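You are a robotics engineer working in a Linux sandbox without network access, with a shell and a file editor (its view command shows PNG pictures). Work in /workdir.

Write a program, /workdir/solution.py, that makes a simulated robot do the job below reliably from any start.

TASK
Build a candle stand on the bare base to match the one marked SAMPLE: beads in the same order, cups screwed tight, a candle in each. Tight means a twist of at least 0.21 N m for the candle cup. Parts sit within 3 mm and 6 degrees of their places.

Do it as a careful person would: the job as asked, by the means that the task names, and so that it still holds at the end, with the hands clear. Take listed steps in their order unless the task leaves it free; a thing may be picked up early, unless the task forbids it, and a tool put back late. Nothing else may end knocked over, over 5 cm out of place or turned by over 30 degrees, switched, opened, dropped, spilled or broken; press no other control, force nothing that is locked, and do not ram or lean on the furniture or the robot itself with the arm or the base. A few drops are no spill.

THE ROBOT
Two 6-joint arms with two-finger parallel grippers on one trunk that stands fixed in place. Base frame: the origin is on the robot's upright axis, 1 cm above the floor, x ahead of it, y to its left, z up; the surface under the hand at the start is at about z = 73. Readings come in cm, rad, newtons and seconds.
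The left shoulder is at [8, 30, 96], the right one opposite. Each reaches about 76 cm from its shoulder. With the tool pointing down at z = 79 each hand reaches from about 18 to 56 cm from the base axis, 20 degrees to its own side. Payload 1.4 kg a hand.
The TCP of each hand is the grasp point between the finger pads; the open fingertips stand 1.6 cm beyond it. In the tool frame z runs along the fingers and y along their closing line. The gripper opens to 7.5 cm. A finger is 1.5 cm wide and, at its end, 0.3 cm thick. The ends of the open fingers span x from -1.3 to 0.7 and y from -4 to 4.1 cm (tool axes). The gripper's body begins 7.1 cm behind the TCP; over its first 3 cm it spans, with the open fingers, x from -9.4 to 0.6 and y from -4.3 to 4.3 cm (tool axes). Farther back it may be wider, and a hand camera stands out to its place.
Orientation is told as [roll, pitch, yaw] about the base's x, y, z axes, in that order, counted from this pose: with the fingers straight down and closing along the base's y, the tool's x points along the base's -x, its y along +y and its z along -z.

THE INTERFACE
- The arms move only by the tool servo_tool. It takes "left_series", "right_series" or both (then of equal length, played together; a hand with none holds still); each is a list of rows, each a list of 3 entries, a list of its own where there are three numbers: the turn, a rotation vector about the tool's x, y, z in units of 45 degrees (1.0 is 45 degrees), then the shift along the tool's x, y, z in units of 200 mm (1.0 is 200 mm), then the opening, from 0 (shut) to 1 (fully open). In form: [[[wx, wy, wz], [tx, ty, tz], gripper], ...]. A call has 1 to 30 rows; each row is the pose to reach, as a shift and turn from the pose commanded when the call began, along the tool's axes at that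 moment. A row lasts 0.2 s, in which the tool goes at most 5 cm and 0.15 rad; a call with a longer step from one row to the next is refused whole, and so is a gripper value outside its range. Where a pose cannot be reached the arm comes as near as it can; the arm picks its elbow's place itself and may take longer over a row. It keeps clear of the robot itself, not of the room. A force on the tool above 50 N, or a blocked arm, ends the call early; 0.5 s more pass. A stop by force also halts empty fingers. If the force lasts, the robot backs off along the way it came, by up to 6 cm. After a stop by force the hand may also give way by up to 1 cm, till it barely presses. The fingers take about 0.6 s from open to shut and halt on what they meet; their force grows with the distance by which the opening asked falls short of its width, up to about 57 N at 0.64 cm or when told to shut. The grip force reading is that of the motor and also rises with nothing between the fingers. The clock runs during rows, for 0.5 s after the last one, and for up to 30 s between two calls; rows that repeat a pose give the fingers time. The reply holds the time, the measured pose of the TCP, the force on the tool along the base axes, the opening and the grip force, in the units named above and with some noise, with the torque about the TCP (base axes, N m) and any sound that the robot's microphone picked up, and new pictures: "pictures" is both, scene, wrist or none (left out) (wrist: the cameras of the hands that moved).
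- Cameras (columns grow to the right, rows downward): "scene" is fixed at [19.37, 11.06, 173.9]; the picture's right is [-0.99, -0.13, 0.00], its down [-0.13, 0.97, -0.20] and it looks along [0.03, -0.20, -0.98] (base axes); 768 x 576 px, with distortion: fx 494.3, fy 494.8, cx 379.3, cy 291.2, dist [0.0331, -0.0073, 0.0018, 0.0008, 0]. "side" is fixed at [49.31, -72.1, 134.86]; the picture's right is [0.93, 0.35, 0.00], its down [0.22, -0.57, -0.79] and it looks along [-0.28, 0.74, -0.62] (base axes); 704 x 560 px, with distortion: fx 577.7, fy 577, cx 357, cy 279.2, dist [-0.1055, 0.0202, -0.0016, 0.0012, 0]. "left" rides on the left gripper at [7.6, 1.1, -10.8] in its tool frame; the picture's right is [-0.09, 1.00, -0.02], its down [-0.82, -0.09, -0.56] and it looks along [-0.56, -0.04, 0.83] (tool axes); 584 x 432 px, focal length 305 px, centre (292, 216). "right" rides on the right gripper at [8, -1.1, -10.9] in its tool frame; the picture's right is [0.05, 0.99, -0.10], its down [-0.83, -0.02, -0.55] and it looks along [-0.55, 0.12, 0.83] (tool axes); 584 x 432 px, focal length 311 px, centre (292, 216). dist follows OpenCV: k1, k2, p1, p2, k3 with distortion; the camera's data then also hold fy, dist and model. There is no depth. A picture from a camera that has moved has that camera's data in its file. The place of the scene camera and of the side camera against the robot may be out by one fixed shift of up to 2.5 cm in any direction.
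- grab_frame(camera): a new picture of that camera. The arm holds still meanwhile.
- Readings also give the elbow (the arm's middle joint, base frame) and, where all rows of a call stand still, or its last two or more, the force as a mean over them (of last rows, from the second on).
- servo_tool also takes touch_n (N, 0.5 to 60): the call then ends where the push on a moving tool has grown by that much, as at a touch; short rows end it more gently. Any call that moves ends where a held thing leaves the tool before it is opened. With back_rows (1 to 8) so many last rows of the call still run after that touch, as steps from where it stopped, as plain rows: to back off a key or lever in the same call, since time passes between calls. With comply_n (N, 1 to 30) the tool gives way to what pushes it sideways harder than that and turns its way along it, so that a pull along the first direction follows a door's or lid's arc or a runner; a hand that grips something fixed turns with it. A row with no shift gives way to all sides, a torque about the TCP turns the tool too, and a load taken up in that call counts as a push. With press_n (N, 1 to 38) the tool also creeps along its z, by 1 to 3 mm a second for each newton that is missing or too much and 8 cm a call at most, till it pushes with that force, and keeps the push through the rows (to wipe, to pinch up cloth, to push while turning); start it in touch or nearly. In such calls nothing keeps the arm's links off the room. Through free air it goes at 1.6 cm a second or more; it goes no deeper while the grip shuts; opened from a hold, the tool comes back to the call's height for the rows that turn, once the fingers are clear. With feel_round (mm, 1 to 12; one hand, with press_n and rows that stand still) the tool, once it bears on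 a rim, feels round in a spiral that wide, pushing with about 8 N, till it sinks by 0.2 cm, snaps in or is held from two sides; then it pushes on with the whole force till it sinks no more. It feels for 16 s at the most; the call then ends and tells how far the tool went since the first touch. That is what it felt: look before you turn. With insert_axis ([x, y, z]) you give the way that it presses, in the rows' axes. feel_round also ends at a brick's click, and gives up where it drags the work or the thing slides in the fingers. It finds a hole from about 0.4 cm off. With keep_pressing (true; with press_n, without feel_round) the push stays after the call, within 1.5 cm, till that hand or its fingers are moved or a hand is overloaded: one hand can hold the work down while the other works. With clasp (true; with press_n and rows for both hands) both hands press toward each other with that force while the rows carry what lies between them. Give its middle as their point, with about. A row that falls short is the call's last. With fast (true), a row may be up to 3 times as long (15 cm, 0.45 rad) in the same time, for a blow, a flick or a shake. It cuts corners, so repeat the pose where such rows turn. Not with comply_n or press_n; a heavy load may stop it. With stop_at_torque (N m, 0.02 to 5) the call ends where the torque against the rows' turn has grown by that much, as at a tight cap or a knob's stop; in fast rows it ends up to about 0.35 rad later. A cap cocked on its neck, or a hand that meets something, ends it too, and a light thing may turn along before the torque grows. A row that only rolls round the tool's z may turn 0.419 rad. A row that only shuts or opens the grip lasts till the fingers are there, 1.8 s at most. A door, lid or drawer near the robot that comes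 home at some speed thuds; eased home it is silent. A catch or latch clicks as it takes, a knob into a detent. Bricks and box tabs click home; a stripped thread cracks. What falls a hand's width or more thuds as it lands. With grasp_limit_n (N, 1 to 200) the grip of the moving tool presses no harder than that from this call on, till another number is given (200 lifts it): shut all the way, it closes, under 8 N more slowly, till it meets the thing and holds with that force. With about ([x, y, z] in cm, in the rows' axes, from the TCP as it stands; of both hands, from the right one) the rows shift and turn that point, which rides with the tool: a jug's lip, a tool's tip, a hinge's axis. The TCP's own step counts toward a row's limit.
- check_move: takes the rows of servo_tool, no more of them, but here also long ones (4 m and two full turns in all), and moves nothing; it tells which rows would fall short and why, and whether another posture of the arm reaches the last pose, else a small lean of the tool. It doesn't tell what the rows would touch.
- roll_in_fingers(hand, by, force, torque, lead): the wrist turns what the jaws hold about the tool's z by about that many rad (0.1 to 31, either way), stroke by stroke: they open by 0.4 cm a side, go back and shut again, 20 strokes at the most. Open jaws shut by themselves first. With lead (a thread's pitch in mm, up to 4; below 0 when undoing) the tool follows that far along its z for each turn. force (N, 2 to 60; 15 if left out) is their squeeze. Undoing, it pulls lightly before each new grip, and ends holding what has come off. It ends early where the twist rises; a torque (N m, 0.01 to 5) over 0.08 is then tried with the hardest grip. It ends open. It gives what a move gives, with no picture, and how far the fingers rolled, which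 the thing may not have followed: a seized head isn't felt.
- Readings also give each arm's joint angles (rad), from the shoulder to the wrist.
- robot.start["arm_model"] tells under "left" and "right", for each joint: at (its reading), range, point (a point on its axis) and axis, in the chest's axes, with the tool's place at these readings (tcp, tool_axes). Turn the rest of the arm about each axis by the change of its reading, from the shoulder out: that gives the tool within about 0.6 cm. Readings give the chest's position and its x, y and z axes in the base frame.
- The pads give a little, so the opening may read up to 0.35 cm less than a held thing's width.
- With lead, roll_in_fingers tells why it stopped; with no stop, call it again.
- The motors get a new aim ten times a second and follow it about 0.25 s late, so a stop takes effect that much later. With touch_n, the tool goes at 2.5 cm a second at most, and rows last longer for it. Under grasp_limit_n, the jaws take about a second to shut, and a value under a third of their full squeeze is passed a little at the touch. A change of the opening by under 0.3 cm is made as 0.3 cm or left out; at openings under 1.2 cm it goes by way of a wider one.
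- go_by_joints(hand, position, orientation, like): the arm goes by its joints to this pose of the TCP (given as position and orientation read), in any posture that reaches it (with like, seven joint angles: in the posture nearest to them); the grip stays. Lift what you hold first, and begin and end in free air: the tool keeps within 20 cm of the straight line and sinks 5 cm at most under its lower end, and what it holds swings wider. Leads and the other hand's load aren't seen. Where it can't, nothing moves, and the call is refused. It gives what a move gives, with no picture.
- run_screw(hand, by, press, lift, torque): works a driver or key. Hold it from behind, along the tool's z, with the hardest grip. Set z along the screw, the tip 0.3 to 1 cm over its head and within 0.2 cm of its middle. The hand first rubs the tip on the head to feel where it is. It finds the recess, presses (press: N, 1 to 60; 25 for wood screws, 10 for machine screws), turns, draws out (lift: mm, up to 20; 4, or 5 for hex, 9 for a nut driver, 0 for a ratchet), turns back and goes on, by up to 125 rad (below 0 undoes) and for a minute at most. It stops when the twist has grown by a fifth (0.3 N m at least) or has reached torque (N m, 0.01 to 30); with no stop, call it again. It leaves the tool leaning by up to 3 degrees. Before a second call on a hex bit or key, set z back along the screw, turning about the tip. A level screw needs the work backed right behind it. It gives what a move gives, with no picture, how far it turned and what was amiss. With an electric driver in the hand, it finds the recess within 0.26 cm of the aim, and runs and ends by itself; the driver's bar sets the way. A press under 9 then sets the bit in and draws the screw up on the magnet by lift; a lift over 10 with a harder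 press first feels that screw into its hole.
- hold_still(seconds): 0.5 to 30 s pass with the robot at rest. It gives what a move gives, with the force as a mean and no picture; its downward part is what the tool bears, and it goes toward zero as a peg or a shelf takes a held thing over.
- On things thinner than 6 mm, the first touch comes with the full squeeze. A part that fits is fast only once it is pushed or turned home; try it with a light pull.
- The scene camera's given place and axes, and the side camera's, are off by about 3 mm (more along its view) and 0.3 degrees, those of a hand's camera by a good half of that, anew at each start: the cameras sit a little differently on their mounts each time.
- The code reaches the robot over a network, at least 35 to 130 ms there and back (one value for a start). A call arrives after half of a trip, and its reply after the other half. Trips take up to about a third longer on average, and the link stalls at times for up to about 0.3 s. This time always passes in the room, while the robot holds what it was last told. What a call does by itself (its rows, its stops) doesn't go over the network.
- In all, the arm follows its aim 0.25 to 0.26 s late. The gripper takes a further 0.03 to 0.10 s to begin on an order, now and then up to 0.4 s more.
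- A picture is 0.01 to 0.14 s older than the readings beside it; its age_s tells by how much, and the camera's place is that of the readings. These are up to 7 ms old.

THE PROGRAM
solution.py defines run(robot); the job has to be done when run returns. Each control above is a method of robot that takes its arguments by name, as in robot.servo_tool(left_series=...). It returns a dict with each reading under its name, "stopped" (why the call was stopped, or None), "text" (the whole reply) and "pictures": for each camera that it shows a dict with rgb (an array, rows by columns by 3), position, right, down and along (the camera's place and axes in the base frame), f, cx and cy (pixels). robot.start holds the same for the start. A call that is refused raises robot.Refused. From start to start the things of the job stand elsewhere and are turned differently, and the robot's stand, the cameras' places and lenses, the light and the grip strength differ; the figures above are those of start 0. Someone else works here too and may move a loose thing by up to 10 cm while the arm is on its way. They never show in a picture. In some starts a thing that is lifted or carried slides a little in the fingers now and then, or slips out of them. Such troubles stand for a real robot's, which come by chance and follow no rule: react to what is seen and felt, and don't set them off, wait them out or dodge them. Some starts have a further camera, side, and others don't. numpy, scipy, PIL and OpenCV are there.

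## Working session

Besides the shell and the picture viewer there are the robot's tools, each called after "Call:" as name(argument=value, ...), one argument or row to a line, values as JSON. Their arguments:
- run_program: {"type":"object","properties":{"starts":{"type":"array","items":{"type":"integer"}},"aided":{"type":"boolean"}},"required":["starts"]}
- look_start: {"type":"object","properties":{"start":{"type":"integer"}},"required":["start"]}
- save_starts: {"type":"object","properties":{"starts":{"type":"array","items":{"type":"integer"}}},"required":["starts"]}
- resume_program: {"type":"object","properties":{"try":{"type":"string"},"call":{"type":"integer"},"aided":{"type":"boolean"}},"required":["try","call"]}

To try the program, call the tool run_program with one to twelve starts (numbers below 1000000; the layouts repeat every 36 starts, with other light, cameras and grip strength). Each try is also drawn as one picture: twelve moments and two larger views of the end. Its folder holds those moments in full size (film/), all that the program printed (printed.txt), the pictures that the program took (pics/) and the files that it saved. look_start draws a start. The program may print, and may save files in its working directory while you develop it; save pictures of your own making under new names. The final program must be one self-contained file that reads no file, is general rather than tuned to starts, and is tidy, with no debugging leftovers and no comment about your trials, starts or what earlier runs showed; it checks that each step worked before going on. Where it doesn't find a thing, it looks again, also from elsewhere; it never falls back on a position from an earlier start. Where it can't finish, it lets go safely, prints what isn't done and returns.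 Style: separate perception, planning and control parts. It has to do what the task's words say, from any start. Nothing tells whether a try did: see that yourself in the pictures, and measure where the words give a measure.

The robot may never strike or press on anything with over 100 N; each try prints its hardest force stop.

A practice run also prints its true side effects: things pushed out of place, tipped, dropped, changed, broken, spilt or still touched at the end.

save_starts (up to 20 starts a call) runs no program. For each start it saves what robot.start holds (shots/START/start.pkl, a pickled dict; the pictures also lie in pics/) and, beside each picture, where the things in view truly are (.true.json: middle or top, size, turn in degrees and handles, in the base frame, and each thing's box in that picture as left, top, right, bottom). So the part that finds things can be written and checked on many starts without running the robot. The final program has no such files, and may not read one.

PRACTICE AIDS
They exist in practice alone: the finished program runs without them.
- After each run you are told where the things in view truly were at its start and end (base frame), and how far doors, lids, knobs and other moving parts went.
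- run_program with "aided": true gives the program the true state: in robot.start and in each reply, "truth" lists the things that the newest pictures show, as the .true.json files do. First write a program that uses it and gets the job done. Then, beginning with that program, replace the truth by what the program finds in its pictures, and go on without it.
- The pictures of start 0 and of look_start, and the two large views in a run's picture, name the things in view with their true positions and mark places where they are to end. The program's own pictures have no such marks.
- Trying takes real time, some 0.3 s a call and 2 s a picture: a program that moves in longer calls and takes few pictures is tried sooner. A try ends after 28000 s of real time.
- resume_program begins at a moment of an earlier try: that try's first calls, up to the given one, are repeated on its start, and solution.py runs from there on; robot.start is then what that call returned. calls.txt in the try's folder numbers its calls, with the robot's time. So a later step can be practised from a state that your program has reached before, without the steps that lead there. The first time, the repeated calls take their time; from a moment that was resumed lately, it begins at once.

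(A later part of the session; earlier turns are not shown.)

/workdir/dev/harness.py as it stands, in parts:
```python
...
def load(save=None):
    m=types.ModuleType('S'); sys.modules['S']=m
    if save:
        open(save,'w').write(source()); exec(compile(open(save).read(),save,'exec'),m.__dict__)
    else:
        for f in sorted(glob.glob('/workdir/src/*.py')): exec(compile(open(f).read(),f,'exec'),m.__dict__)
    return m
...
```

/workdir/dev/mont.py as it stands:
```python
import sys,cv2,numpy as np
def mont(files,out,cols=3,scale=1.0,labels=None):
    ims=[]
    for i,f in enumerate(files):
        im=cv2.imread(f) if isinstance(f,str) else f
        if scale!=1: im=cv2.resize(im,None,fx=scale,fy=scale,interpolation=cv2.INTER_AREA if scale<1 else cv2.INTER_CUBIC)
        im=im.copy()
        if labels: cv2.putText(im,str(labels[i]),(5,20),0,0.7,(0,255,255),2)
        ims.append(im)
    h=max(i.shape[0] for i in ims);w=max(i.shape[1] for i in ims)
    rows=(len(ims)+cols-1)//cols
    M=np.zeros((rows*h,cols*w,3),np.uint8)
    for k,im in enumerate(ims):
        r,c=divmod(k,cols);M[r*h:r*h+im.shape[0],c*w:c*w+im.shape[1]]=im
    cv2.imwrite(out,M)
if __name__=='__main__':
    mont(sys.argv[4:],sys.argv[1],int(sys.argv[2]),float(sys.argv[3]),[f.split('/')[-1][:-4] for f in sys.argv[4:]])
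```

Call:
run_program(
  starts=[37,39,41,42,44,47,48,50,54,57,59,65],
  aided=true,
)

```text
start 37: the program ran to its end; ended at 60 s after 45 calls; force stops 0; side effects: none; picture: runs/010_start37/film.png
truly, at the start (base frame, cm): bare stand base middle [57.0, 13.7, 79.1], turned 110.0 degrees; crystal bead middle [40.1, 18.2, 74.9], turned -64.0 degrees; pearl bead middle [64.1, 18.3, 74.9], turned -168.0 degrees; wax candle middle [41.0, 1.3, 77.1], turned -136.0 degrees; metal bead middle [43.5, 32.7, 74.9], turned 10.0 degrees; pearl bead middle [30.5, 43.0, 74.9], turned -45.0 degrees; crystal bead middle [50.9, -11.7, 74.9], turned -1.0 degrees; metal bead middle [43.8, 41.6, 74.9], turned -94.0 degrees; wax candle middle [64.2, -8.0, 77.1], turned -15.0 degrees; crystal bead middle [48.2, 10.1, 74.9], turned 89.0 degrees; pearl bead middle [38.1, 28.9, 74.9], turned 60.0 degrees; wax candle middle [37.4, 5.6, 77.1], turned -87.0 degrees; candle cup middle [40.7, 48.7, 75.2], turned -70.0 degrees; candle cup middle [38.5, -18.0, 75.2], turned -70.0 degrees; candle cup middle [69.1, 10.5, 75.2], turned 163.0 degrees
truly, at the end (base frame, cm): bare stand base middle [57.0, 13.7, 79.1], turned 110.0 degrees; crystal bead middle [40.1, 18.2, 74.9], turned -64.0 degrees; pearl bead middle [64.1, 18.3, 74.9], turned -168.0 degrees; wax candle middle [41.0, 1.3, 77.1], turned -136.0 degrees; metal bead middle [43.5, 32.7, 74.9], turned 10.0 degrees; pearl bead middle [30.5, 43.0, 74.9], turned -45.0 degrees; crystal bead middle [50.9, -11.7, 74.9], turned -1.0 degrees; metal bead middle [43.8, 41.6, 74.9], turned -94.0 degrees; wax candle middle [64.2, -8.0, 77.1], turned -15.0 degrees; crystal bead middle [48.2, 10.1, 74.9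], turned 89.0 degrees; pearl bead middle [38.1, 28.9, 74.9], turned 60.0 degrees; wax candle middle [37.4, 5.6, 77.1], turned -87.0 degrees; candle cup middle [40.7, 48.7, 75.2], turned -70.0 degrees; candle cup middle [38.5, -18.0, 75.2], turned -70.0 degrees; candle cup middle [69.1, 10.5, 75.2], turned 163.0 degrees; earring box middle [37.5, 66.1, 74.8], turned -61.0 degrees
truly, parts that move: pink mailer right inner wall turns from 90 (shut) to 0 (open) degrees: 0 at the start, 0 to 0 on the way, 0 at the end

start 39: the program ran to its end; ended at 58 s after 46 calls; force stops 0; side effects: none; picture: runs/010_start39/film.png
truly, at the start (base frame, cm): bare stand base middle [58.5, 5.2, 80.1], turned 88.0 degrees; crystal bead middle [31.1, 9.5, 75.8], turned -134.0 degrees; pearl bead middle [33.2, 27.4, 75.8], turned -111.0 degrees; wax candle middle [37.9, -2.3, 78.0], turned 17.0 degrees; metal bead middle [45.0, 19.7, 75.8], turned -150.0 degrees; pearl bead middle [58.4, -14.3, 75.8], turned -3.0 degrees; crystal bead middle [46.3, 29.9, 75.8], turned 70.0 degrees; metal bead middle [42.3, 0.8, 75.8], turned -1.0 degrees; wax candle middle [64.0, -20.3, 78.0], turned 9.0 degrees; crystal bead middle [47.8, 13.2, 75.8], turned -15.0 degrees; pearl bead middle [43.9, -10.6, 75.8], turned -138.0 degrees; wax candle middle [58.9, -18.6, 78.0], turned 93.0 degrees; candle cup middle [55.6, 37.5, 76.1], turned 168.0 degrees; candle cup middle [54.0, 30.3, 76.1], turned 121.0 degrees; candle cup middle [42.6, 12.1, 76.1], turned -179.0 degrees; earring box middle [40.5, 55.3, 75.6], turned -46.0 degrees
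truly, at the end (base frame, cm): bare stand base middle [58.5, 5.2, 80.1], turned 88.0 degrees; crystal bead middle [31.1, 9.5, 75.8], turned -134.0 degrees; pearl bead middle [33.2, 27.4, 75.8], turned -111.0 degrees; wax candle middle [37.9, -2.3, 78.0], turned 17.0 degrees; metal bead middle [45.0, 19.7, 75.8], turned -150.0 degrees; pearl bead middle [58.4, -14.3, 75.8], turned -3.0 degrees; crystal bead middle [46.3, 29.9, 75.8], turned 70.0 degrees; metal bead middle [42.3, 0.8, 75.8], turned -1.0 degrees; wax candle middle [64.0, -20.3, 78.0], turned 9.0 degrees; crystal bead middle [47.8, 13.2, 75.8], turned -15.0 degrees; pearl bead middle [43.9, -10.6, 75.8], turned -138.0 degrees; wax candle middle [58.9, -18.6, 78.0], turned 93.0 degrees; candle cup middle [55.6, 37.5, 76.1], turned 168.0 degrees; candle cup middle [54.0, 30.3, 76.1], turned 121.0 degrees; candle cup middle [42.6, 12.1, 76.1], turned -179.0 degrees; earring box middle [40.5, 55.3, 75.6], turned -46.0 degrees

start 41: the program ran to its end; ended at 61 s after 45 calls; force stops 0; side effects: none; picture: runs/010_start41/film.png
truly, at the start (base frame, cm): bare stand base middle [61.9, 1.3, 78.6], turned -75.0 degrees; crystal bead middle [59.6, 20.6, 74.4], turned -150.0 degrees; pearl bead middle [35.0, -8.3, 74.4], turned -19.0 degrees; wax candle middle [39.9, -14.5, 76.5], turned 5.0 degrees; metal bead middle [35.2, 25.2, 74.4], turned 180.0 degrees; pearl bead middle [55.9, 36.8, 74.4], turned -34.0 degrees; crystal bead middle [50.1, -19.2, 74.4], turned 153.0 degrees; metal bead middle [39.6, -29.8, 74.4], turned -78.0 degrees; wax candle middle [67.7, -12.2, 76.5], turned -97.0 degrees; crystal bead middle [47.5, -13.7, 74.4], turned -11.0 degrees; pearl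 bead middle [33.0, 18.8, 74.4], turned 152.0 degrees; wax candle middle [42.9, -0.3, 76.5], turned 33.0 degrees; candle cup middle [34.1, 6.6, 74.6], turned -102.0 degrees; candle cup middle [47.1, 20.4, 74.6], turned -102.0 degrees; candle cup middle [43.9, 14.7, 74.6], turned -1.0 degrees; earring box middle [43.3, 50.4, 74.2], turned -46.0 degrees
truly, at the end (base frame, cm): bare stand base middle [61.9, 1.3, 78.6], turned -75.0 degrees; crystal bead middle [59.6, 20.6, 74.4], turned -150.0 degrees; pearl bead middle [35.0, -8.3, 74.4], turned -19.0 degrees; wax candle middle [39.9, -14.5, 76.5], turned 5.0 degrees; metal bead middle [35.2, 25.2, 74.4], turned 180.0 degrees; pearl bead middle [55.9, 36.8, 74.4], turned -34.0 degrees; crystal bead middle [50.1, -19.2, 74.4], turned 153.0 degrees; metal bead middle [39.6, -29.8, 74.4], turned -78.0 degrees; wax candle middle [67.7, -12.2, 76.5], turned -97.0 degrees; crystal bead middle [47.5, -13.7, 74.4], turned -11.0 degrees; pearl bead middle [33.0, 18.8, 74.4], turned 152.0 degrees; wax candle middle [42.9, -0.3, 76.5], turned 33.0 degrees; candle cup middle [34.1, 6.6, 74.6], turned -102.0 degrees; candle cup middle [47.1, 20.4, 74.6], turned -102.0 degrees; candle cup middle [43.9, 14.7, 74.6], turned -1.0 degrees; earring box middle [43.3, 50.4, 74.2], turned -46.0 degrees

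start 42: the program ran to its end; ended at 57 s after 46 calls; force stops 0; side effects: none; picture: runs/010_start42/film.png
truly, at the start (base frame, cm): bare stand base middle [52.8, 47.7, 79.3], turned -82.0 degrees; crystal bead middle [32.9, 37.1, 74.7], turned -98.0 degrees; pearl bead middle [48.4, 22.6, 74.7], turned -165.0 degrees; wax candle middle [29.4, 15.0, 77.0], turned -142.0 degrees; metal bead middle [53.1, 14.3, 74.7], turned -8.0 degrees; pearl bead middle [30.5, 50.2, 74.7], turned 19.0 degrees; crystal bead middle [55.0, 3.3, 74.7], turned -35.0 degrees; metal bead middle [65.4, 6.9, 74.7], turned 1.0 degrees; wax candle middle [37.0, 1.3, 77.0], turned -42.0 degrees; crystal bead middle [49.0, 11.5, 74.7], turned -17.0 degrees; pearl bead middle [67.8, -1.9, 74.7], turned 93.0 degrees; wax candle middle [53.2, 31.2, 77.0], turned 172.0 degrees; candle cup middle [29.7, 21.1, 75.0], turned -141.0 degrees; candle cup middle [38.1, 14.4, 75.0], turned 107.0 degrees; candle cup middle [39.2, 20.7, 75.0], turned -86.0 degrees; earring box middle [30.3, 66.4, 74.5], turned -21.0 degrees
truly, at the end (base frame, cm): bare stand base middle [52.8, 47.7, 79.3], turned -82.0 degrees; crystal bead middle [32.9, 37.1, 74.7], turned -98.0 degrees; pearl bead middle [48.4, 22.6, 74.7], turned -165.0 degrees; wax candle middle [29.4, 15.0, 77.0], turned -142.0 degrees; metal bead middle [53.1, 14.3, 74.7], turned -8.0 degrees; pearl bead middle [30.5, 50.2, 74.7], turned 19.0 degrees; crystal bead middle [55.0, 3.3, 74.7], turned -35.0 degrees; metal bead middle [65.4, 6.9, 74.7], turned 1.0 degrees; wax candle middle [37.0, 1.3, 77.0], turned -42.0 degrees; crystal bead middle [49.0, 11.5, 74.7], turned -17.0 degrees; pearl bead middle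 [67.8, -1.9, 74.7], turned 93.0 degrees; wax candle middle [53.2, 31.2, 77.0], turned 172.0 degrees; candle cup middle [29.7, 21.1, 75.0], turned -141.0 degrees; candle cup middle [38.1, 14.4, 75.0], turned 107.0 degrees; candle cup middle [39.2, 20.7, 75.0], turned -86.0 degrees; earring box middle [30.3, 66.4, 74.5], turned -21.0 degrees

start 44: the program ran to its end; ended at 63 s after 45 calls; force stops 0; side effects: none; picture: runs/010_start44/film.png
truly, at the start (base frame, cm): bare stand base middle [46.8, 3.4, 78.3], turned 86.0 degrees; crystal bead middle [63.1, 33.6, 74.0], turned 157.0 degrees; pearl bead middle [29.4, -3.3, 74.0], turned -88.0 degrees; wax candle middle [40.2, -25.3, 76.2], turned 107.0 degrees; metal bead middle [30.9, 38.7, 74.0], turned 22.0 degrees; pearl bead middle [37.2, -4.3, 74.0], turned 14.0 degrees; crystal bead middle [57.1, -2.5, 74.0], turned 53.0 degrees; metal bead middle [56.3, 22.0, 74.0], turned -152.0 degrees; wax candle middle [56.0, 3.4, 76.2], turned 135.0 degrees; crystal bead middle [31.6, 28.1, 74.0], turned -102.0 degrees; pearl bead middle [32.0, 16.2, 74.0], turned -96.0 degrees; wax candle middle [52.7, -26.4, 76.2], turned -166.0 degrees; candle cup middle [60.5, -11.0, 74.3], turned 16.0 degrees; candle cup middle [34.7, 4.5, 74.3], turned 109.0 degrees; candle cup middle [52.9, 28.5, 74.3], turned -101.0 degrees
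truly, at the end (base frame, cm): bare stand base middle [46.8, 3.4, 78.3], turned 86.0 degrees; crystal bead middle [63.1, 33.6, 74.0], turned 157.0 degrees; pearl bead middle [29.4, -3.3, 74.0], turned -88.0 degrees; wax candle middle [40.2, -25.3, 76.2], turned 107.0 degrees; metal bead middle [30.9, 38.7, 74.0], turned 22.0 degrees; pearl bead middle [37.2, -4.3, 74.0], turned 14.0 degrees; crystal bead middle [57.1, -2.5, 74.0], turned 53.0 degrees; metal bead middle [56.3, 22.0, 74.0], turned -152.0 degrees; wax candle middle [56.0, 3.4, 76.2], turned 135.0 degrees; crystal bead middle [31.6, 28.1, 74.0], turned -102.0 degrees; pearl bead middle [32.0, 16.2, 74.0], turned -96.0 degrees; wax candle middle [52.7, -26.4, 76.2], turned -166.0 degrees; candle cup middle [60.5, -11.0, 74.3], turned 16.0 degrees; candle cup middle [34.7, 4.5, 74.3], turned 109.0 degrees; candle cup middle [52.9, 28.5, 74.3], turned -101.0 degrees; earring box middle [43.8, 49.6, 73.8], turned -44.0 degrees

start 47: the program ran to its end; ended at 61 s after 45 calls; force stops 0; side effects: none; picture: runs/010_start47/film.png
truly, at the start (base frame, cm): bare stand base middle [52.9, -7.1, 79.7], turned -175.0 degrees; crystal bead middle [48.9, 7.7, 75.3], turned -119.0 degrees; pearl bead middle [44.7, -0.3, 75.3], turned 177.0 degrees; wax candle middle [39.2, -17.4, 77.5], turned 167.0 degrees; metal bead middle [53.0, -16.5, 75.3], turned 175.0 degrees; pearl bead middle [54.9, 16.5, 75.3], turned 104.0 degrees; crystal bead middle [42.8, 24.7, 75.3], turned 93.0 degrees; metal bead middle [54.8, -21.9, 75.3], turned -47.0 degrees; wax candle middle [43.9, -17.1, 77.5], turned -85.0 degrees; crystal bead middle [61.6, 8.1, 75.3], turned 105.0 degrees; pearl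 bead middle [37.3, 7.4, 75.3], turned 160.0 degrees; wax candle middle [39.4, -23.4, 77.5], turned 86.0 degrees; candle cup middle [36.7, -0.1, 75.5], turned -49.0 degrees; candle cup middle [34.5, 25.5, 75.5], turned -30.0 degrees; candle cup middle [43.0, 7.7, 75.5], turned 62.0 degrees
truly, at the end (base frame, cm): bare stand base middle [52.9, -7.1, 79.7], turned -175.0 degrees; crystal bead middle [48.9, 7.7, 75.3], turned -119.0 degrees; pearl bead middle [44.7, -0.3, 75.3], turned 177.0 degrees; wax candle middle [39.2, -17.4, 77.5], turned 167.0 degrees; metal bead middle [53.0, -16.5, 75.3], turned 175.0 degrees; pearl bead middle [54.9, 16.5, 75.3], turned 104.0 degrees; crystal bead middle [42.8, 24.7, 75.3], turned 93.0 degrees; metal bead middle [54.8, -21.9, 75.3], turned -47.0 degrees; wax candle middle [43.9, -17.1, 77.5], turned -85.0 degrees; crystal bead middle [61.6, 8.1, 75.3], turned 105.0 degrees; pearl bead middle [37.3, 7.4, 75.3], turned 160.0 degrees; wax candle middle [39.4, -23.4, 77.5], turned 86.0 degrees; candle cup middle [36.7, -0.1, 75.5], turned -49.0 degrees; candle cup middle [34.5, 25.5, 75.5], turned -30.0 degrees; candle cup middle [43.0, 7.7, 75.5], turned 62.0 degrees; earring box middle [43.2, 51.7, 77.2], turned 119.0 degrees

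start 48: the program ran to its end; ended at 59 s after 45 calls; force stops 0; side effects: none; picture: runs/010_start48/film.png
truly, at the start (base frame, cm): bare stand base middle [60.9, 4.2, 79.1], turned -28.0 degrees; crystal bead middle [66.6, -10.3, 74.7], turned -38.0 degrees; pearl bead middle [47.0, -17.5, 74.7], turned 92.0 degrees; wax candle middle [42.6, -16.3, 76.9], turned -91.0 degrees; metal bead middle [33.9, 6.5, 74.7], turned -118.0 degrees; pearl bead middle [44.4, 18.8, 74.7], turned 144.0 degrees; crystal bead middle [65.9, 23.3, 74.7], turned 111.0 degrees; metal bead middle [53.6, 41.8, 74.7], turned -73.0 degrees; wax candle middle [42.5, 1.7, 76.9], turned 177.0 degrees; crystal bead middle [34.8, -5.6, 74.7], turned -140.0 degrees; pearl bead middle [57.2, 22.2, 74.7], turned -20.0 degrees; wax candle middle [66.0, -17.7, 76.9], turned -74.0 degrees; candle cup middle [43.3, 11.6, 74.9], turned -134.0 degrees; candle cup middle [41.4, -10.0, 74.9], turned 28.0 degrees; candle cup middle [40.4, -26.0, 74.9], turned -166.0 degrees
truly, at the end (base frame, cm): bare stand base middle [60.9, 4.2, 79.1], turned -28.0 degrees; crystal bead middle [66.6, -10.3, 74.7], turned -38.0 degrees; pearl bead middle [47.0, -17.5, 74.7], turned 92.0 degrees; wax candle middle [42.6, -16.3, 76.9], turned -91.0 degrees; metal bead middle [33.9, 6.5, 74.7], turned -118.0 degrees; pearl bead middle [44.4, 18.8, 74.7], turned 144.0 degrees; crystal bead middle [65.9, 23.3, 74.7], turned 111.0 degrees; metal bead middle [53.6, 41.8, 74.7], turned -73.0 degrees; wax candle middle [42.5, 1.7, 76.9], turned 177.0 degrees; crystal bead middle [34.8, -5.6, 74.7], turned -140.0 degrees; pearl bead middle [57.2, 22.2, 74.7], turned -20.0 degrees; wax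 candle middle [66.0, -17.7, 76.9], turned -74.0 degrees; candle cup middle [43.3, 11.6, 74.9], turned -134.0 degrees; candle cup middle [41.4, -10.0, 74.9], turned 28.0 degrees; candle cup middle [40.4, -26.0, 74.9], turned -166.0 degrees; earring box middle [54.6, 52.7, 74.4], turned -96.0 degrees

start 50: the program ran to its end; ended at 60 s after 45 calls; force stops 0; side effects: none; picture: runs/010_start50/film.png
truly, at the start (base frame, cm): bare stand base middle [48.4, 12.4, 79.0], turned 92.0 degrees; crystal bead middle [35.7, 38.9, 74.6], turned -49.0 degrees; pearl bead middle [45.0, 34.7, 74.6], turned 175.0 degrees; wax candle middle [37.9, 19.7, 76.8], turned 80.0 degrees; metal bead middle [63.0, 10.2, 74.6], turned -59.0 degrees; pearl bead middle [34.1, 27.6, 74.6], turned -121.0 degrees; crystal bead middle [30.6, 24.9, 74.6], turned 14.0 degrees; metal bead middle [55.6, 17.7, 74.6], turned 14.0 degrees; wax candle middle [44.3, -16.9, 76.8], turned -101.0 degrees; crystal bead middle [56.6, -5.2, 74.6], turned 2.0 degrees; pearl bead middle [52.0, 27.6, 74.6], turned 111.0 degrees; wax candle middle [37.6, -6.4, 76.8], turned 172.0 degrees; candle cup middle [66.2, 19.7, 74.8], turned 178.0 degrees; candle cup middle [45.5, 45.4, 74.8], turned -92.0 degrees; candle cup middle [72.5, 0.2, 74.8], turned -54.0 degrees
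truly, at the end (base frame, cm): bare stand base middle [48.4, 12.4, 79.0], turned 92.0 degrees; crystal bead middle [35.7, 38.9, 74.6], turned -49.0 degrees; pearl bead middle [45.0, 34.7, 74.6], turned 175.0 degrees; wax candle middle [37.9, 19.7, 76.8], turned 80.0 degrees; metal bead middle [63.0, 10.2, 74.6], turned -59.0 degrees; pearl bead middle [34.1, 27.6, 74.6], turned -121.0 degrees; crystal bead middle [30.6, 24.9, 74.6], turned 14.0 degrees; metal bead middle [55.6, 17.7, 74.6], turned 14.0 degrees; wax candle middle [44.3, -16.9, 76.8], turned -101.0 degrees; crystal bead middle [56.6, -5.2, 74.6], turned 2.0 degrees; pearl bead middle [52.0, 27.6, 74.6], turned 111.0 degrees; wax candle middle [37.6, -6.4, 76.8], turned 172.0 degrees; candle cup middle [66.2, 19.7, 74.8], turned 178.0 degrees; candle cup middle [45.5, 45.4, 74.8], turned -92.0 degrees; candle cup middle [72.5, 0.2, 74.8], turned -54.0 degrees; earring box middle [36.9, 63.0, 74.3], turned -115.0 degrees

start 54: the program ran to its end; ended at 61 s after 45 calls; force stops 0; side effects: none; picture: runs/010_start54/film.png
truly, at the start (base frame, cm): bare stand base middle [48.6, 1.3, 80.2], turned -95.0 degrees; crystal bead middle [37.3, 35.9, 76.0], turned -36.0 degrees; pearl bead middle [43.6, 46.8, 76.0], turned -121.0 degrees; wax candle middle [33.0, -9.5, 78.1], turned -114.0 degrees; metal bead middle [37.6, 18.7, 76.0], turned 135.0 degrees; pearl bead middle [46.5, -17.0, 76.0], turned -175.0 degrees; crystal bead middle [41.6, 26.3, 76.0], turned 113.0 degrees; metal bead middle [47.4, 28.5, 76.0], turned -164.0 degrees; wax candle middle [61.0, -10.0, 78.1], turned -77.0 degrees; crystal bead middle [33.1, -1.3, 76.0], turned 32.0 degrees; pearl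 bead middle [56.4, 22.1, 76.0], turned 137.0 degrees; wax candle middle [60.7, 11.0, 78.1], turned 50.0 degrees; candle cup middle [47.8, 22.0, 76.2], turned -20.0 degrees; candle cup middle [38.7, 9.0, 76.2], turned 88.0 degrees; candle cup middle [65.5, 29.0, 76.2], turned 142.0 degrees; earring box middle [42.7, 55.4, 75.8], turned -65.0 degrees
truly, at the end (base frame, cm): bare stand base middle [48.6, 1.3, 80.2], turned -95.0 degrees; crystal bead middle [37.3, 35.9, 76.0], turned -36.0 degrees; pearl bead middle [43.6, 46.8, 76.0], turned -121.0 degrees; wax candle middle [33.0, -9.5, 78.1], turned -114.0 degrees; metal bead middle [37.6, 18.7, 76.0], turned 135.0 degrees; pearl bead middle [46.5, -17.0, 76.0], turned -175.0 degrees; crystal bead middle [41.6, 26.3, 76.0], turned 113.0 degrees; metal bead middle [47.4, 28.5, 76.0], turned -164.0 degrees; wax candle middle [61.0, -10.0, 78.1], turned -77.0 degrees; crystal bead middle [33.1, -1.3, 76.0], turned 32.0 degrees; pearl bead middle [56.4, 22.1, 76.0], turned 137.0 degrees; wax candle middle [60.7, 11.0, 78.1], turned 50.0 degrees; candle cup middle [47.8, 22.0, 76.2], turned -20.0 degrees; candle cup middle [38.7, 9.0, 76.2], turned 88.0 degrees; candle cup middle [65.5, 29.0, 76.2], turned 142.0 degrees; earring box middle [42.7, 55.4, 75.8], turned -65.0 degrees

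start 57: the program ran to its end; ended at 59 s after 45 calls; force stops 0; side effects: none; picture: runs/010_start57/film.png
truly, at the start (base frame, cm): bare stand base middle [61.0, -8.0, 79.1], turned -174.0 degrees; crystal bead middle [35.6, -8.1, 74.7], turned 102.0 degrees; pearl bead middle [52.2, -26.7, 74.7], turned -97.0 degrees; wax candle middle [72.6, -33.5, 76.9], turned 83.0 degrees; metal bead middle [43.0, 0.1, 74.7], turned -57.0 degrees; pearl bead middle [41.2, -15.3, 74.7], turned 59.0 degrees; crystal bead middle [45.8, 24.7, 74.7], turned 1.0 degrees; metal bead middle [35.5, -26.7, 74.7], turned -43.0 degrees; wax candle middle [44.1, -23.2, 76.9], turned 64.0 degrees; crystal bead middle [60.0, 8.9, 74.7], turned 66.0 degrees; pearl bead middle [43.4, 15.9, 74.7], turned 112.0 degrees; wax candle middle [50.7, -19.5, 76.9], turned 2.0 degrees; candle cup middle [31.5, 21.5, 74.9], turned -93.0 degrees; candle cup middle [65.1, 11.2, 74.9], turned 101.0 degrees; candle cup middle [50.2, 15.3, 74.9], turned 133.0 degrees; earring box middle [42.3, 42.7, 74.5], turned -87.0 degrees
truly, at the end (base frame, cm): bare stand base middle [61.0, -8.0, 79.1], turned -174.0 degrees; crystal bead middle [35.6, -8.1, 74.7], turned 102.0 degrees; pearl bead middle [52.2, -26.7, 74.7], turned -97.0 degrees; wax candle middle [72.6, -33.5, 76.9], turned 83.0 degrees; metal bead middle [43.0, 0.1, 74.7], turned -57.0 degrees; pearl bead middle [41.2, -15.3, 74.7], turned 59.0 degrees; crystal bead middle [45.8, 24.7, 74.7], turned 1.0 degrees; metal bead middle [35.5, -26.7, 74.7], turned -43.0 degrees; wax candle middle [44.1, -23.2, 76.9], turned 64.0 degrees; crystal bead middle [60.0, 8.9, 74.7], turned 66.0 degrees; pearl bead middle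 [43.4, 15.9, 74.7], turned 112.0 degrees; wax candle middle [50.7, -19.5, 76.9], turned 2.0 degrees; candle cup middle [31.5, 21.5, 74.9], turned -93.0 degrees; candle cup middle [65.1, 11.2, 74.9], turned 101.0 degrees; candle cup middle [50.2, 15.3, 74.9], turned 133.0 degrees; earring box middle [42.3, 42.7, 74.5], turned -87.0 degrees

start 59: the program ran to its end; ended at 62 s after 45 calls; force stops 0; side effects: none; picture: runs/010_start59/film.png
truly, at the start (base frame, cm): bare stand base middle [52.5, 1.1, 79.4], turned -88.0 degrees; crystal bead middle [39.8, 21.2, 75.2], turned -2.0 degrees; pearl bead middle [35.2, 37.6, 75.2], turned 120.0 degrees; wax candle middle [36.3, -6.8, 77.3], turned -107.0 degrees; metal bead middle [42.5, 30.1, 75.2], turned 61.0 degrees; pearl bead middle [33.8, 42.7, 75.2], turned 147.0 degrees; crystal bead middle [58.8, 26.5, 75.2], turned -44.0 degrees; metal bead middle [65.9, -9.2, 75.2], turned -18.0 degrees; wax candle middle [38.9, -23.4, 77.3], turned -152.0 degrees; crystal bead middle [35.0, 26.2, 75.2], turned 9.0 degrees; pearl bead middle [49.9, -14.1, 75.2], turned -105.0 degrees; wax candle middle [62.4, -19.7, 77.3], turned 140.0 degrees; candle cup middle [66.2, 2.8, 75.4], turned 176.0 degrees; candle cup middle [31.5, 10.6, 75.4], turned 46.0 degrees; candle cup middle [44.0, 17.1, 75.4], turned -28.0 degrees; earring box middle [32.4, 56.3, 75.0], turned -47.0 degrees
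truly, at the end (base frame, cm): bare stand base middle [52.5, 1.1, 79.4], turned -88.0 degrees; crystal bead middle [39.8, 21.2, 75.2], turned -2.0 degrees; pearl bead middle [35.2, 37.6, 75.2], turned 120.0 degrees; wax candle middle [36.3, -6.8, 77.3], turned -107.0 degrees; metal bead middle [42.5, 30.1, 75.2], turned 61.0 degrees; pearl bead middle [33.8, 42.7, 75.2], turned 147.0 degrees; crystal bead middle [58.8, 26.5, 75.2], turned -44.0 degrees; metal bead middle [65.9, -9.2, 75.2], turned -18.0 degrees; wax candle middle [38.9, -23.4, 77.3], turned -152.0 degrees; crystal bead middle [35.0, 26.2, 75.2], turned 9.0 degrees; pearl bead middle [49.9, -14.1, 75.2], turned -105.0 degrees; wax candle middle [62.4, -19.7, 77.3], turned 140.0 degrees; candle cup middle [66.2, 2.8, 75.4], turned 176.0 degrees; candle cup middle [31.5, 10.6, 75.4], turned 46.0 degrees; candle cup middle [44.0, 17.1, 75.4], turned -28.0 degrees; earring box middle [32.4, 56.3, 75.0], turned -47.0 degrees

start 65: the program ran to its end; ended at 57 s after 45 calls; force stops 0; side effects: none; picture: runs/010_start65/film.png
truly, at the start (base frame, cm): bare stand base middle [39.1, 6.4, 78.9], turned 10.0 degrees; crystal bead middle [71.6, -0.8, 74.4], turned -36.0 degrees; pearl bead middle [41.3, 17.0, 74.4], turned -87.0 degrees; wax candle middle [50.4, -11.9, 76.7], turned -161.0 degrees; metal bead middle [45.5, -11.0, 74.4], turned -113.0 degrees; pearl bead middle [49.3, 18.5, 74.4], turned -58.0 degrees; crystal bead middle [29.0, 18.9, 74.4], turned -54.0 degrees; metal bead middle [51.7, 42.3, 74.4], turned -68.0 degrees; wax candle middle [62.9, 5.2, 76.7], turned -69.0 degrees; crystal bead middle [43.3, 32.8, 74.4], turned 13.0 degrees; pearl bead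 middle [39.2, 39.8, 74.4], turned -3.0 degrees; wax candle middle [34.3, -13.2, 76.7], turned -136.0 degrees; candle cup middle [57.4, 22.1, 74.6], turned 169.0 degrees; candle cup middle [32.3, 25.6, 74.6], turned 65.0 degrees; candle cup middle [53.4, 36.7, 74.6], turned 126.0 degrees; earring box middle [32.9, 67.3, 74.1], turned -102.0 degrees
truly, at the end (base frame, cm): bare stand base middle [39.1, 6.4, 78.9], turned 10.0 degrees; crystal bead middle [71.6, -0.8, 74.4], turned -36.0 degrees; pearl bead middle [41.3, 17.0, 74.4], turned -87.0 degrees; wax candle middle [50.4, -11.9, 76.7], turned -161.0 degrees; metal bead middle [45.5, -11.0, 74.4], turned -113.0 degrees; pearl bead middle [49.3, 18.5, 74.4], turned -58.0 degrees; crystal bead middle [29.0, 18.9, 74.4], turned -54.0 degrees; metal bead middle [51.7, 42.3, 74.4], turned -68.0 degrees; wax candle middle [62.9, 5.2, 76.7], turned -69.0 degrees; crystal bead middle [43.3, 32.8, 74.4], turned 13.0 degrees; pearl bead middle [39.2, 39.8, 74.4], turned -3.0 degrees; wax candle middle [34.3, -13.2, 76.7], turned -136.0 degrees; candle cup middle [57.4, 22.1, 74.6], turned 169.0 degrees; candle cup middle [32.3, 25.6, 74.6], turned 65.0 degrees; candle cup middle [53.4, 36.7, 74.6], turned 126.0 degrees; earring box middle [32.9, 67.3, 74.1], turned -102.0 degrees
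```

```bash
cd /workdir; cat runs/010_start*/out.txt 2>/dev/null| cut -c1-200 | head; python3 dev/mont.py view/a.png 4 0.75 $(for d in runs/010_*; do ls $d/pics/*_left.png | sed -n 10p; done)
```

```text
(no output)
```

View /workdir/view/a.png

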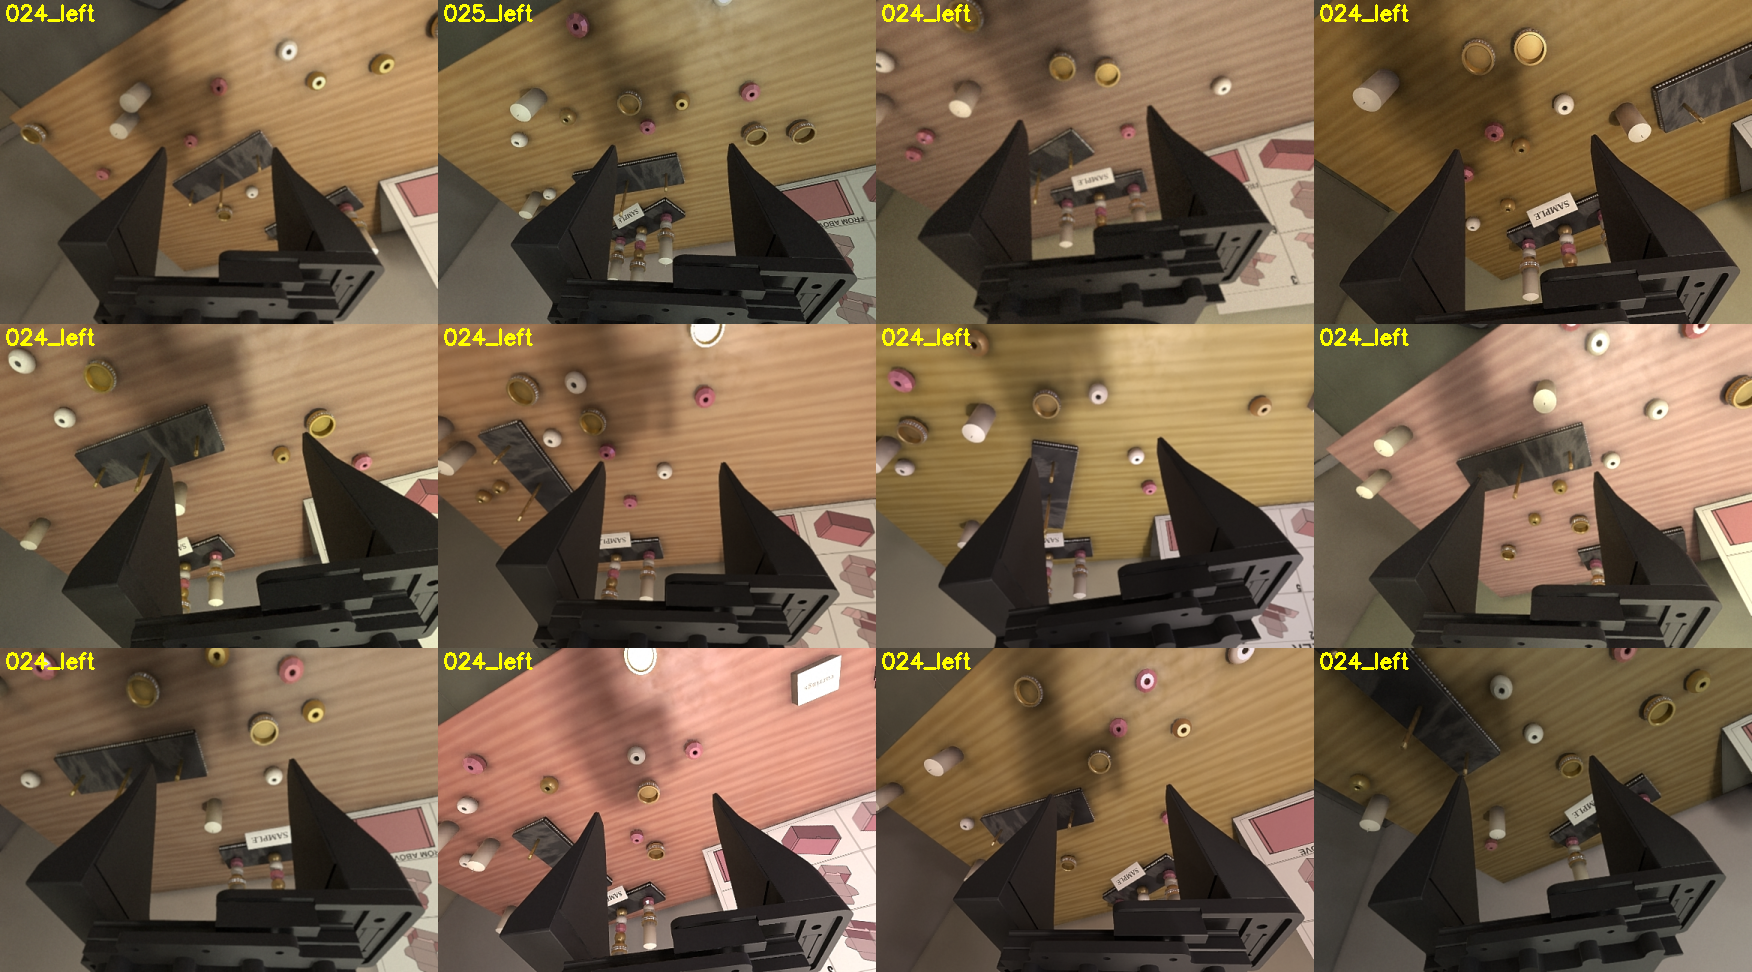

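```bash
cd /workdir; cat > dev/t3.py <<'E'
import sys; sys.path.insert(0,'dev')
import cv2,numpy as np
from mont import mont
def crop(f,x,y,r=36,s=288):
    im=cv2.imread(f); c=cv2.getRectSubPix(im,(2*r,2*r),(x,y)); c=cv2.resize(c,(s,s),interpolation=cv2.INTER_CUBIC)
    return (255*(c/255.)**.7).astype(np.uint8)
a='runs/006_start0/pics/%03d_right.png'; b='runs/006_start36/pics/%03d_right.png'
ims=[crop(a%8,285,320,26),crop(a%8,228,330,26),crop(a%8,273,170,32),crop(a%10,281,220,40),crop(a%16,273,150,40),crop(a%16,192,18,18),
 crop(b%11,270,205,60),crop(b%24,270,195,70),crop(b%24,384,242,22),crop(b%24,436,227,22),crop(a%8,32,408,34),crop(a%10,118,385,46)]
c='runs/010_start%d/pics/024_left.png'
ims+=[crop(c%42,82,120,36),crop(c%42,425,162,36),crop(c%42,286,64,30),crop(c%42,275,195,20),crop(c%50,308,98,30),crop(c%65,272,230,20)]
mont(ims,'view/a.png',6)
E
python3 dev/t3.py; python3 - <<'E'
import json,glob,numpy as np,collections
R=collections.defaultdict(list)
for n in range(36):
    T={}
    for f in glob.glob(f'/workdir/shots/{n}/pics/*.true.json'):
        for t in json.load(open(f))['things']: T[(t['name'],tuple(t['centre']))]=t
    T=list(T.values()); s=max([t for t in T if 'bare' in t['name']][0]['size'])/23.1
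    for t in T: R[t['name']].append(np.array(t['size'])/s)
for k,v in R.items(): print(k,len(v),np.round(np.mean(v,0),3),np.round(np.std(v,0),3))
E
```

```text
bare stand base 36 [23.1    7.693 10.872] [0.    0.027 0.032]
crystal bead 108 [2.791 2.791 2.118] [0.027 0.027 0.034]
pearl bead 108 [2.791 2.791 2.118] [0.027 0.027 0.034]
wax candle 108 [2.892 2.892 6.545] [0.027 0.027 0.031]
metal bead 72 [2.791 2.791 2.118] [0.027 0.027 0.034]
candle cup 108 [3.748 3.748 2.596] [0.027 0.027 0.028]
earring box 17 [5.695 4.483 1.701] [0.331 0.256 0.092]
sample candle stand 3 [23.1   10.423 18.056] [0.    0.034 0.033]
```

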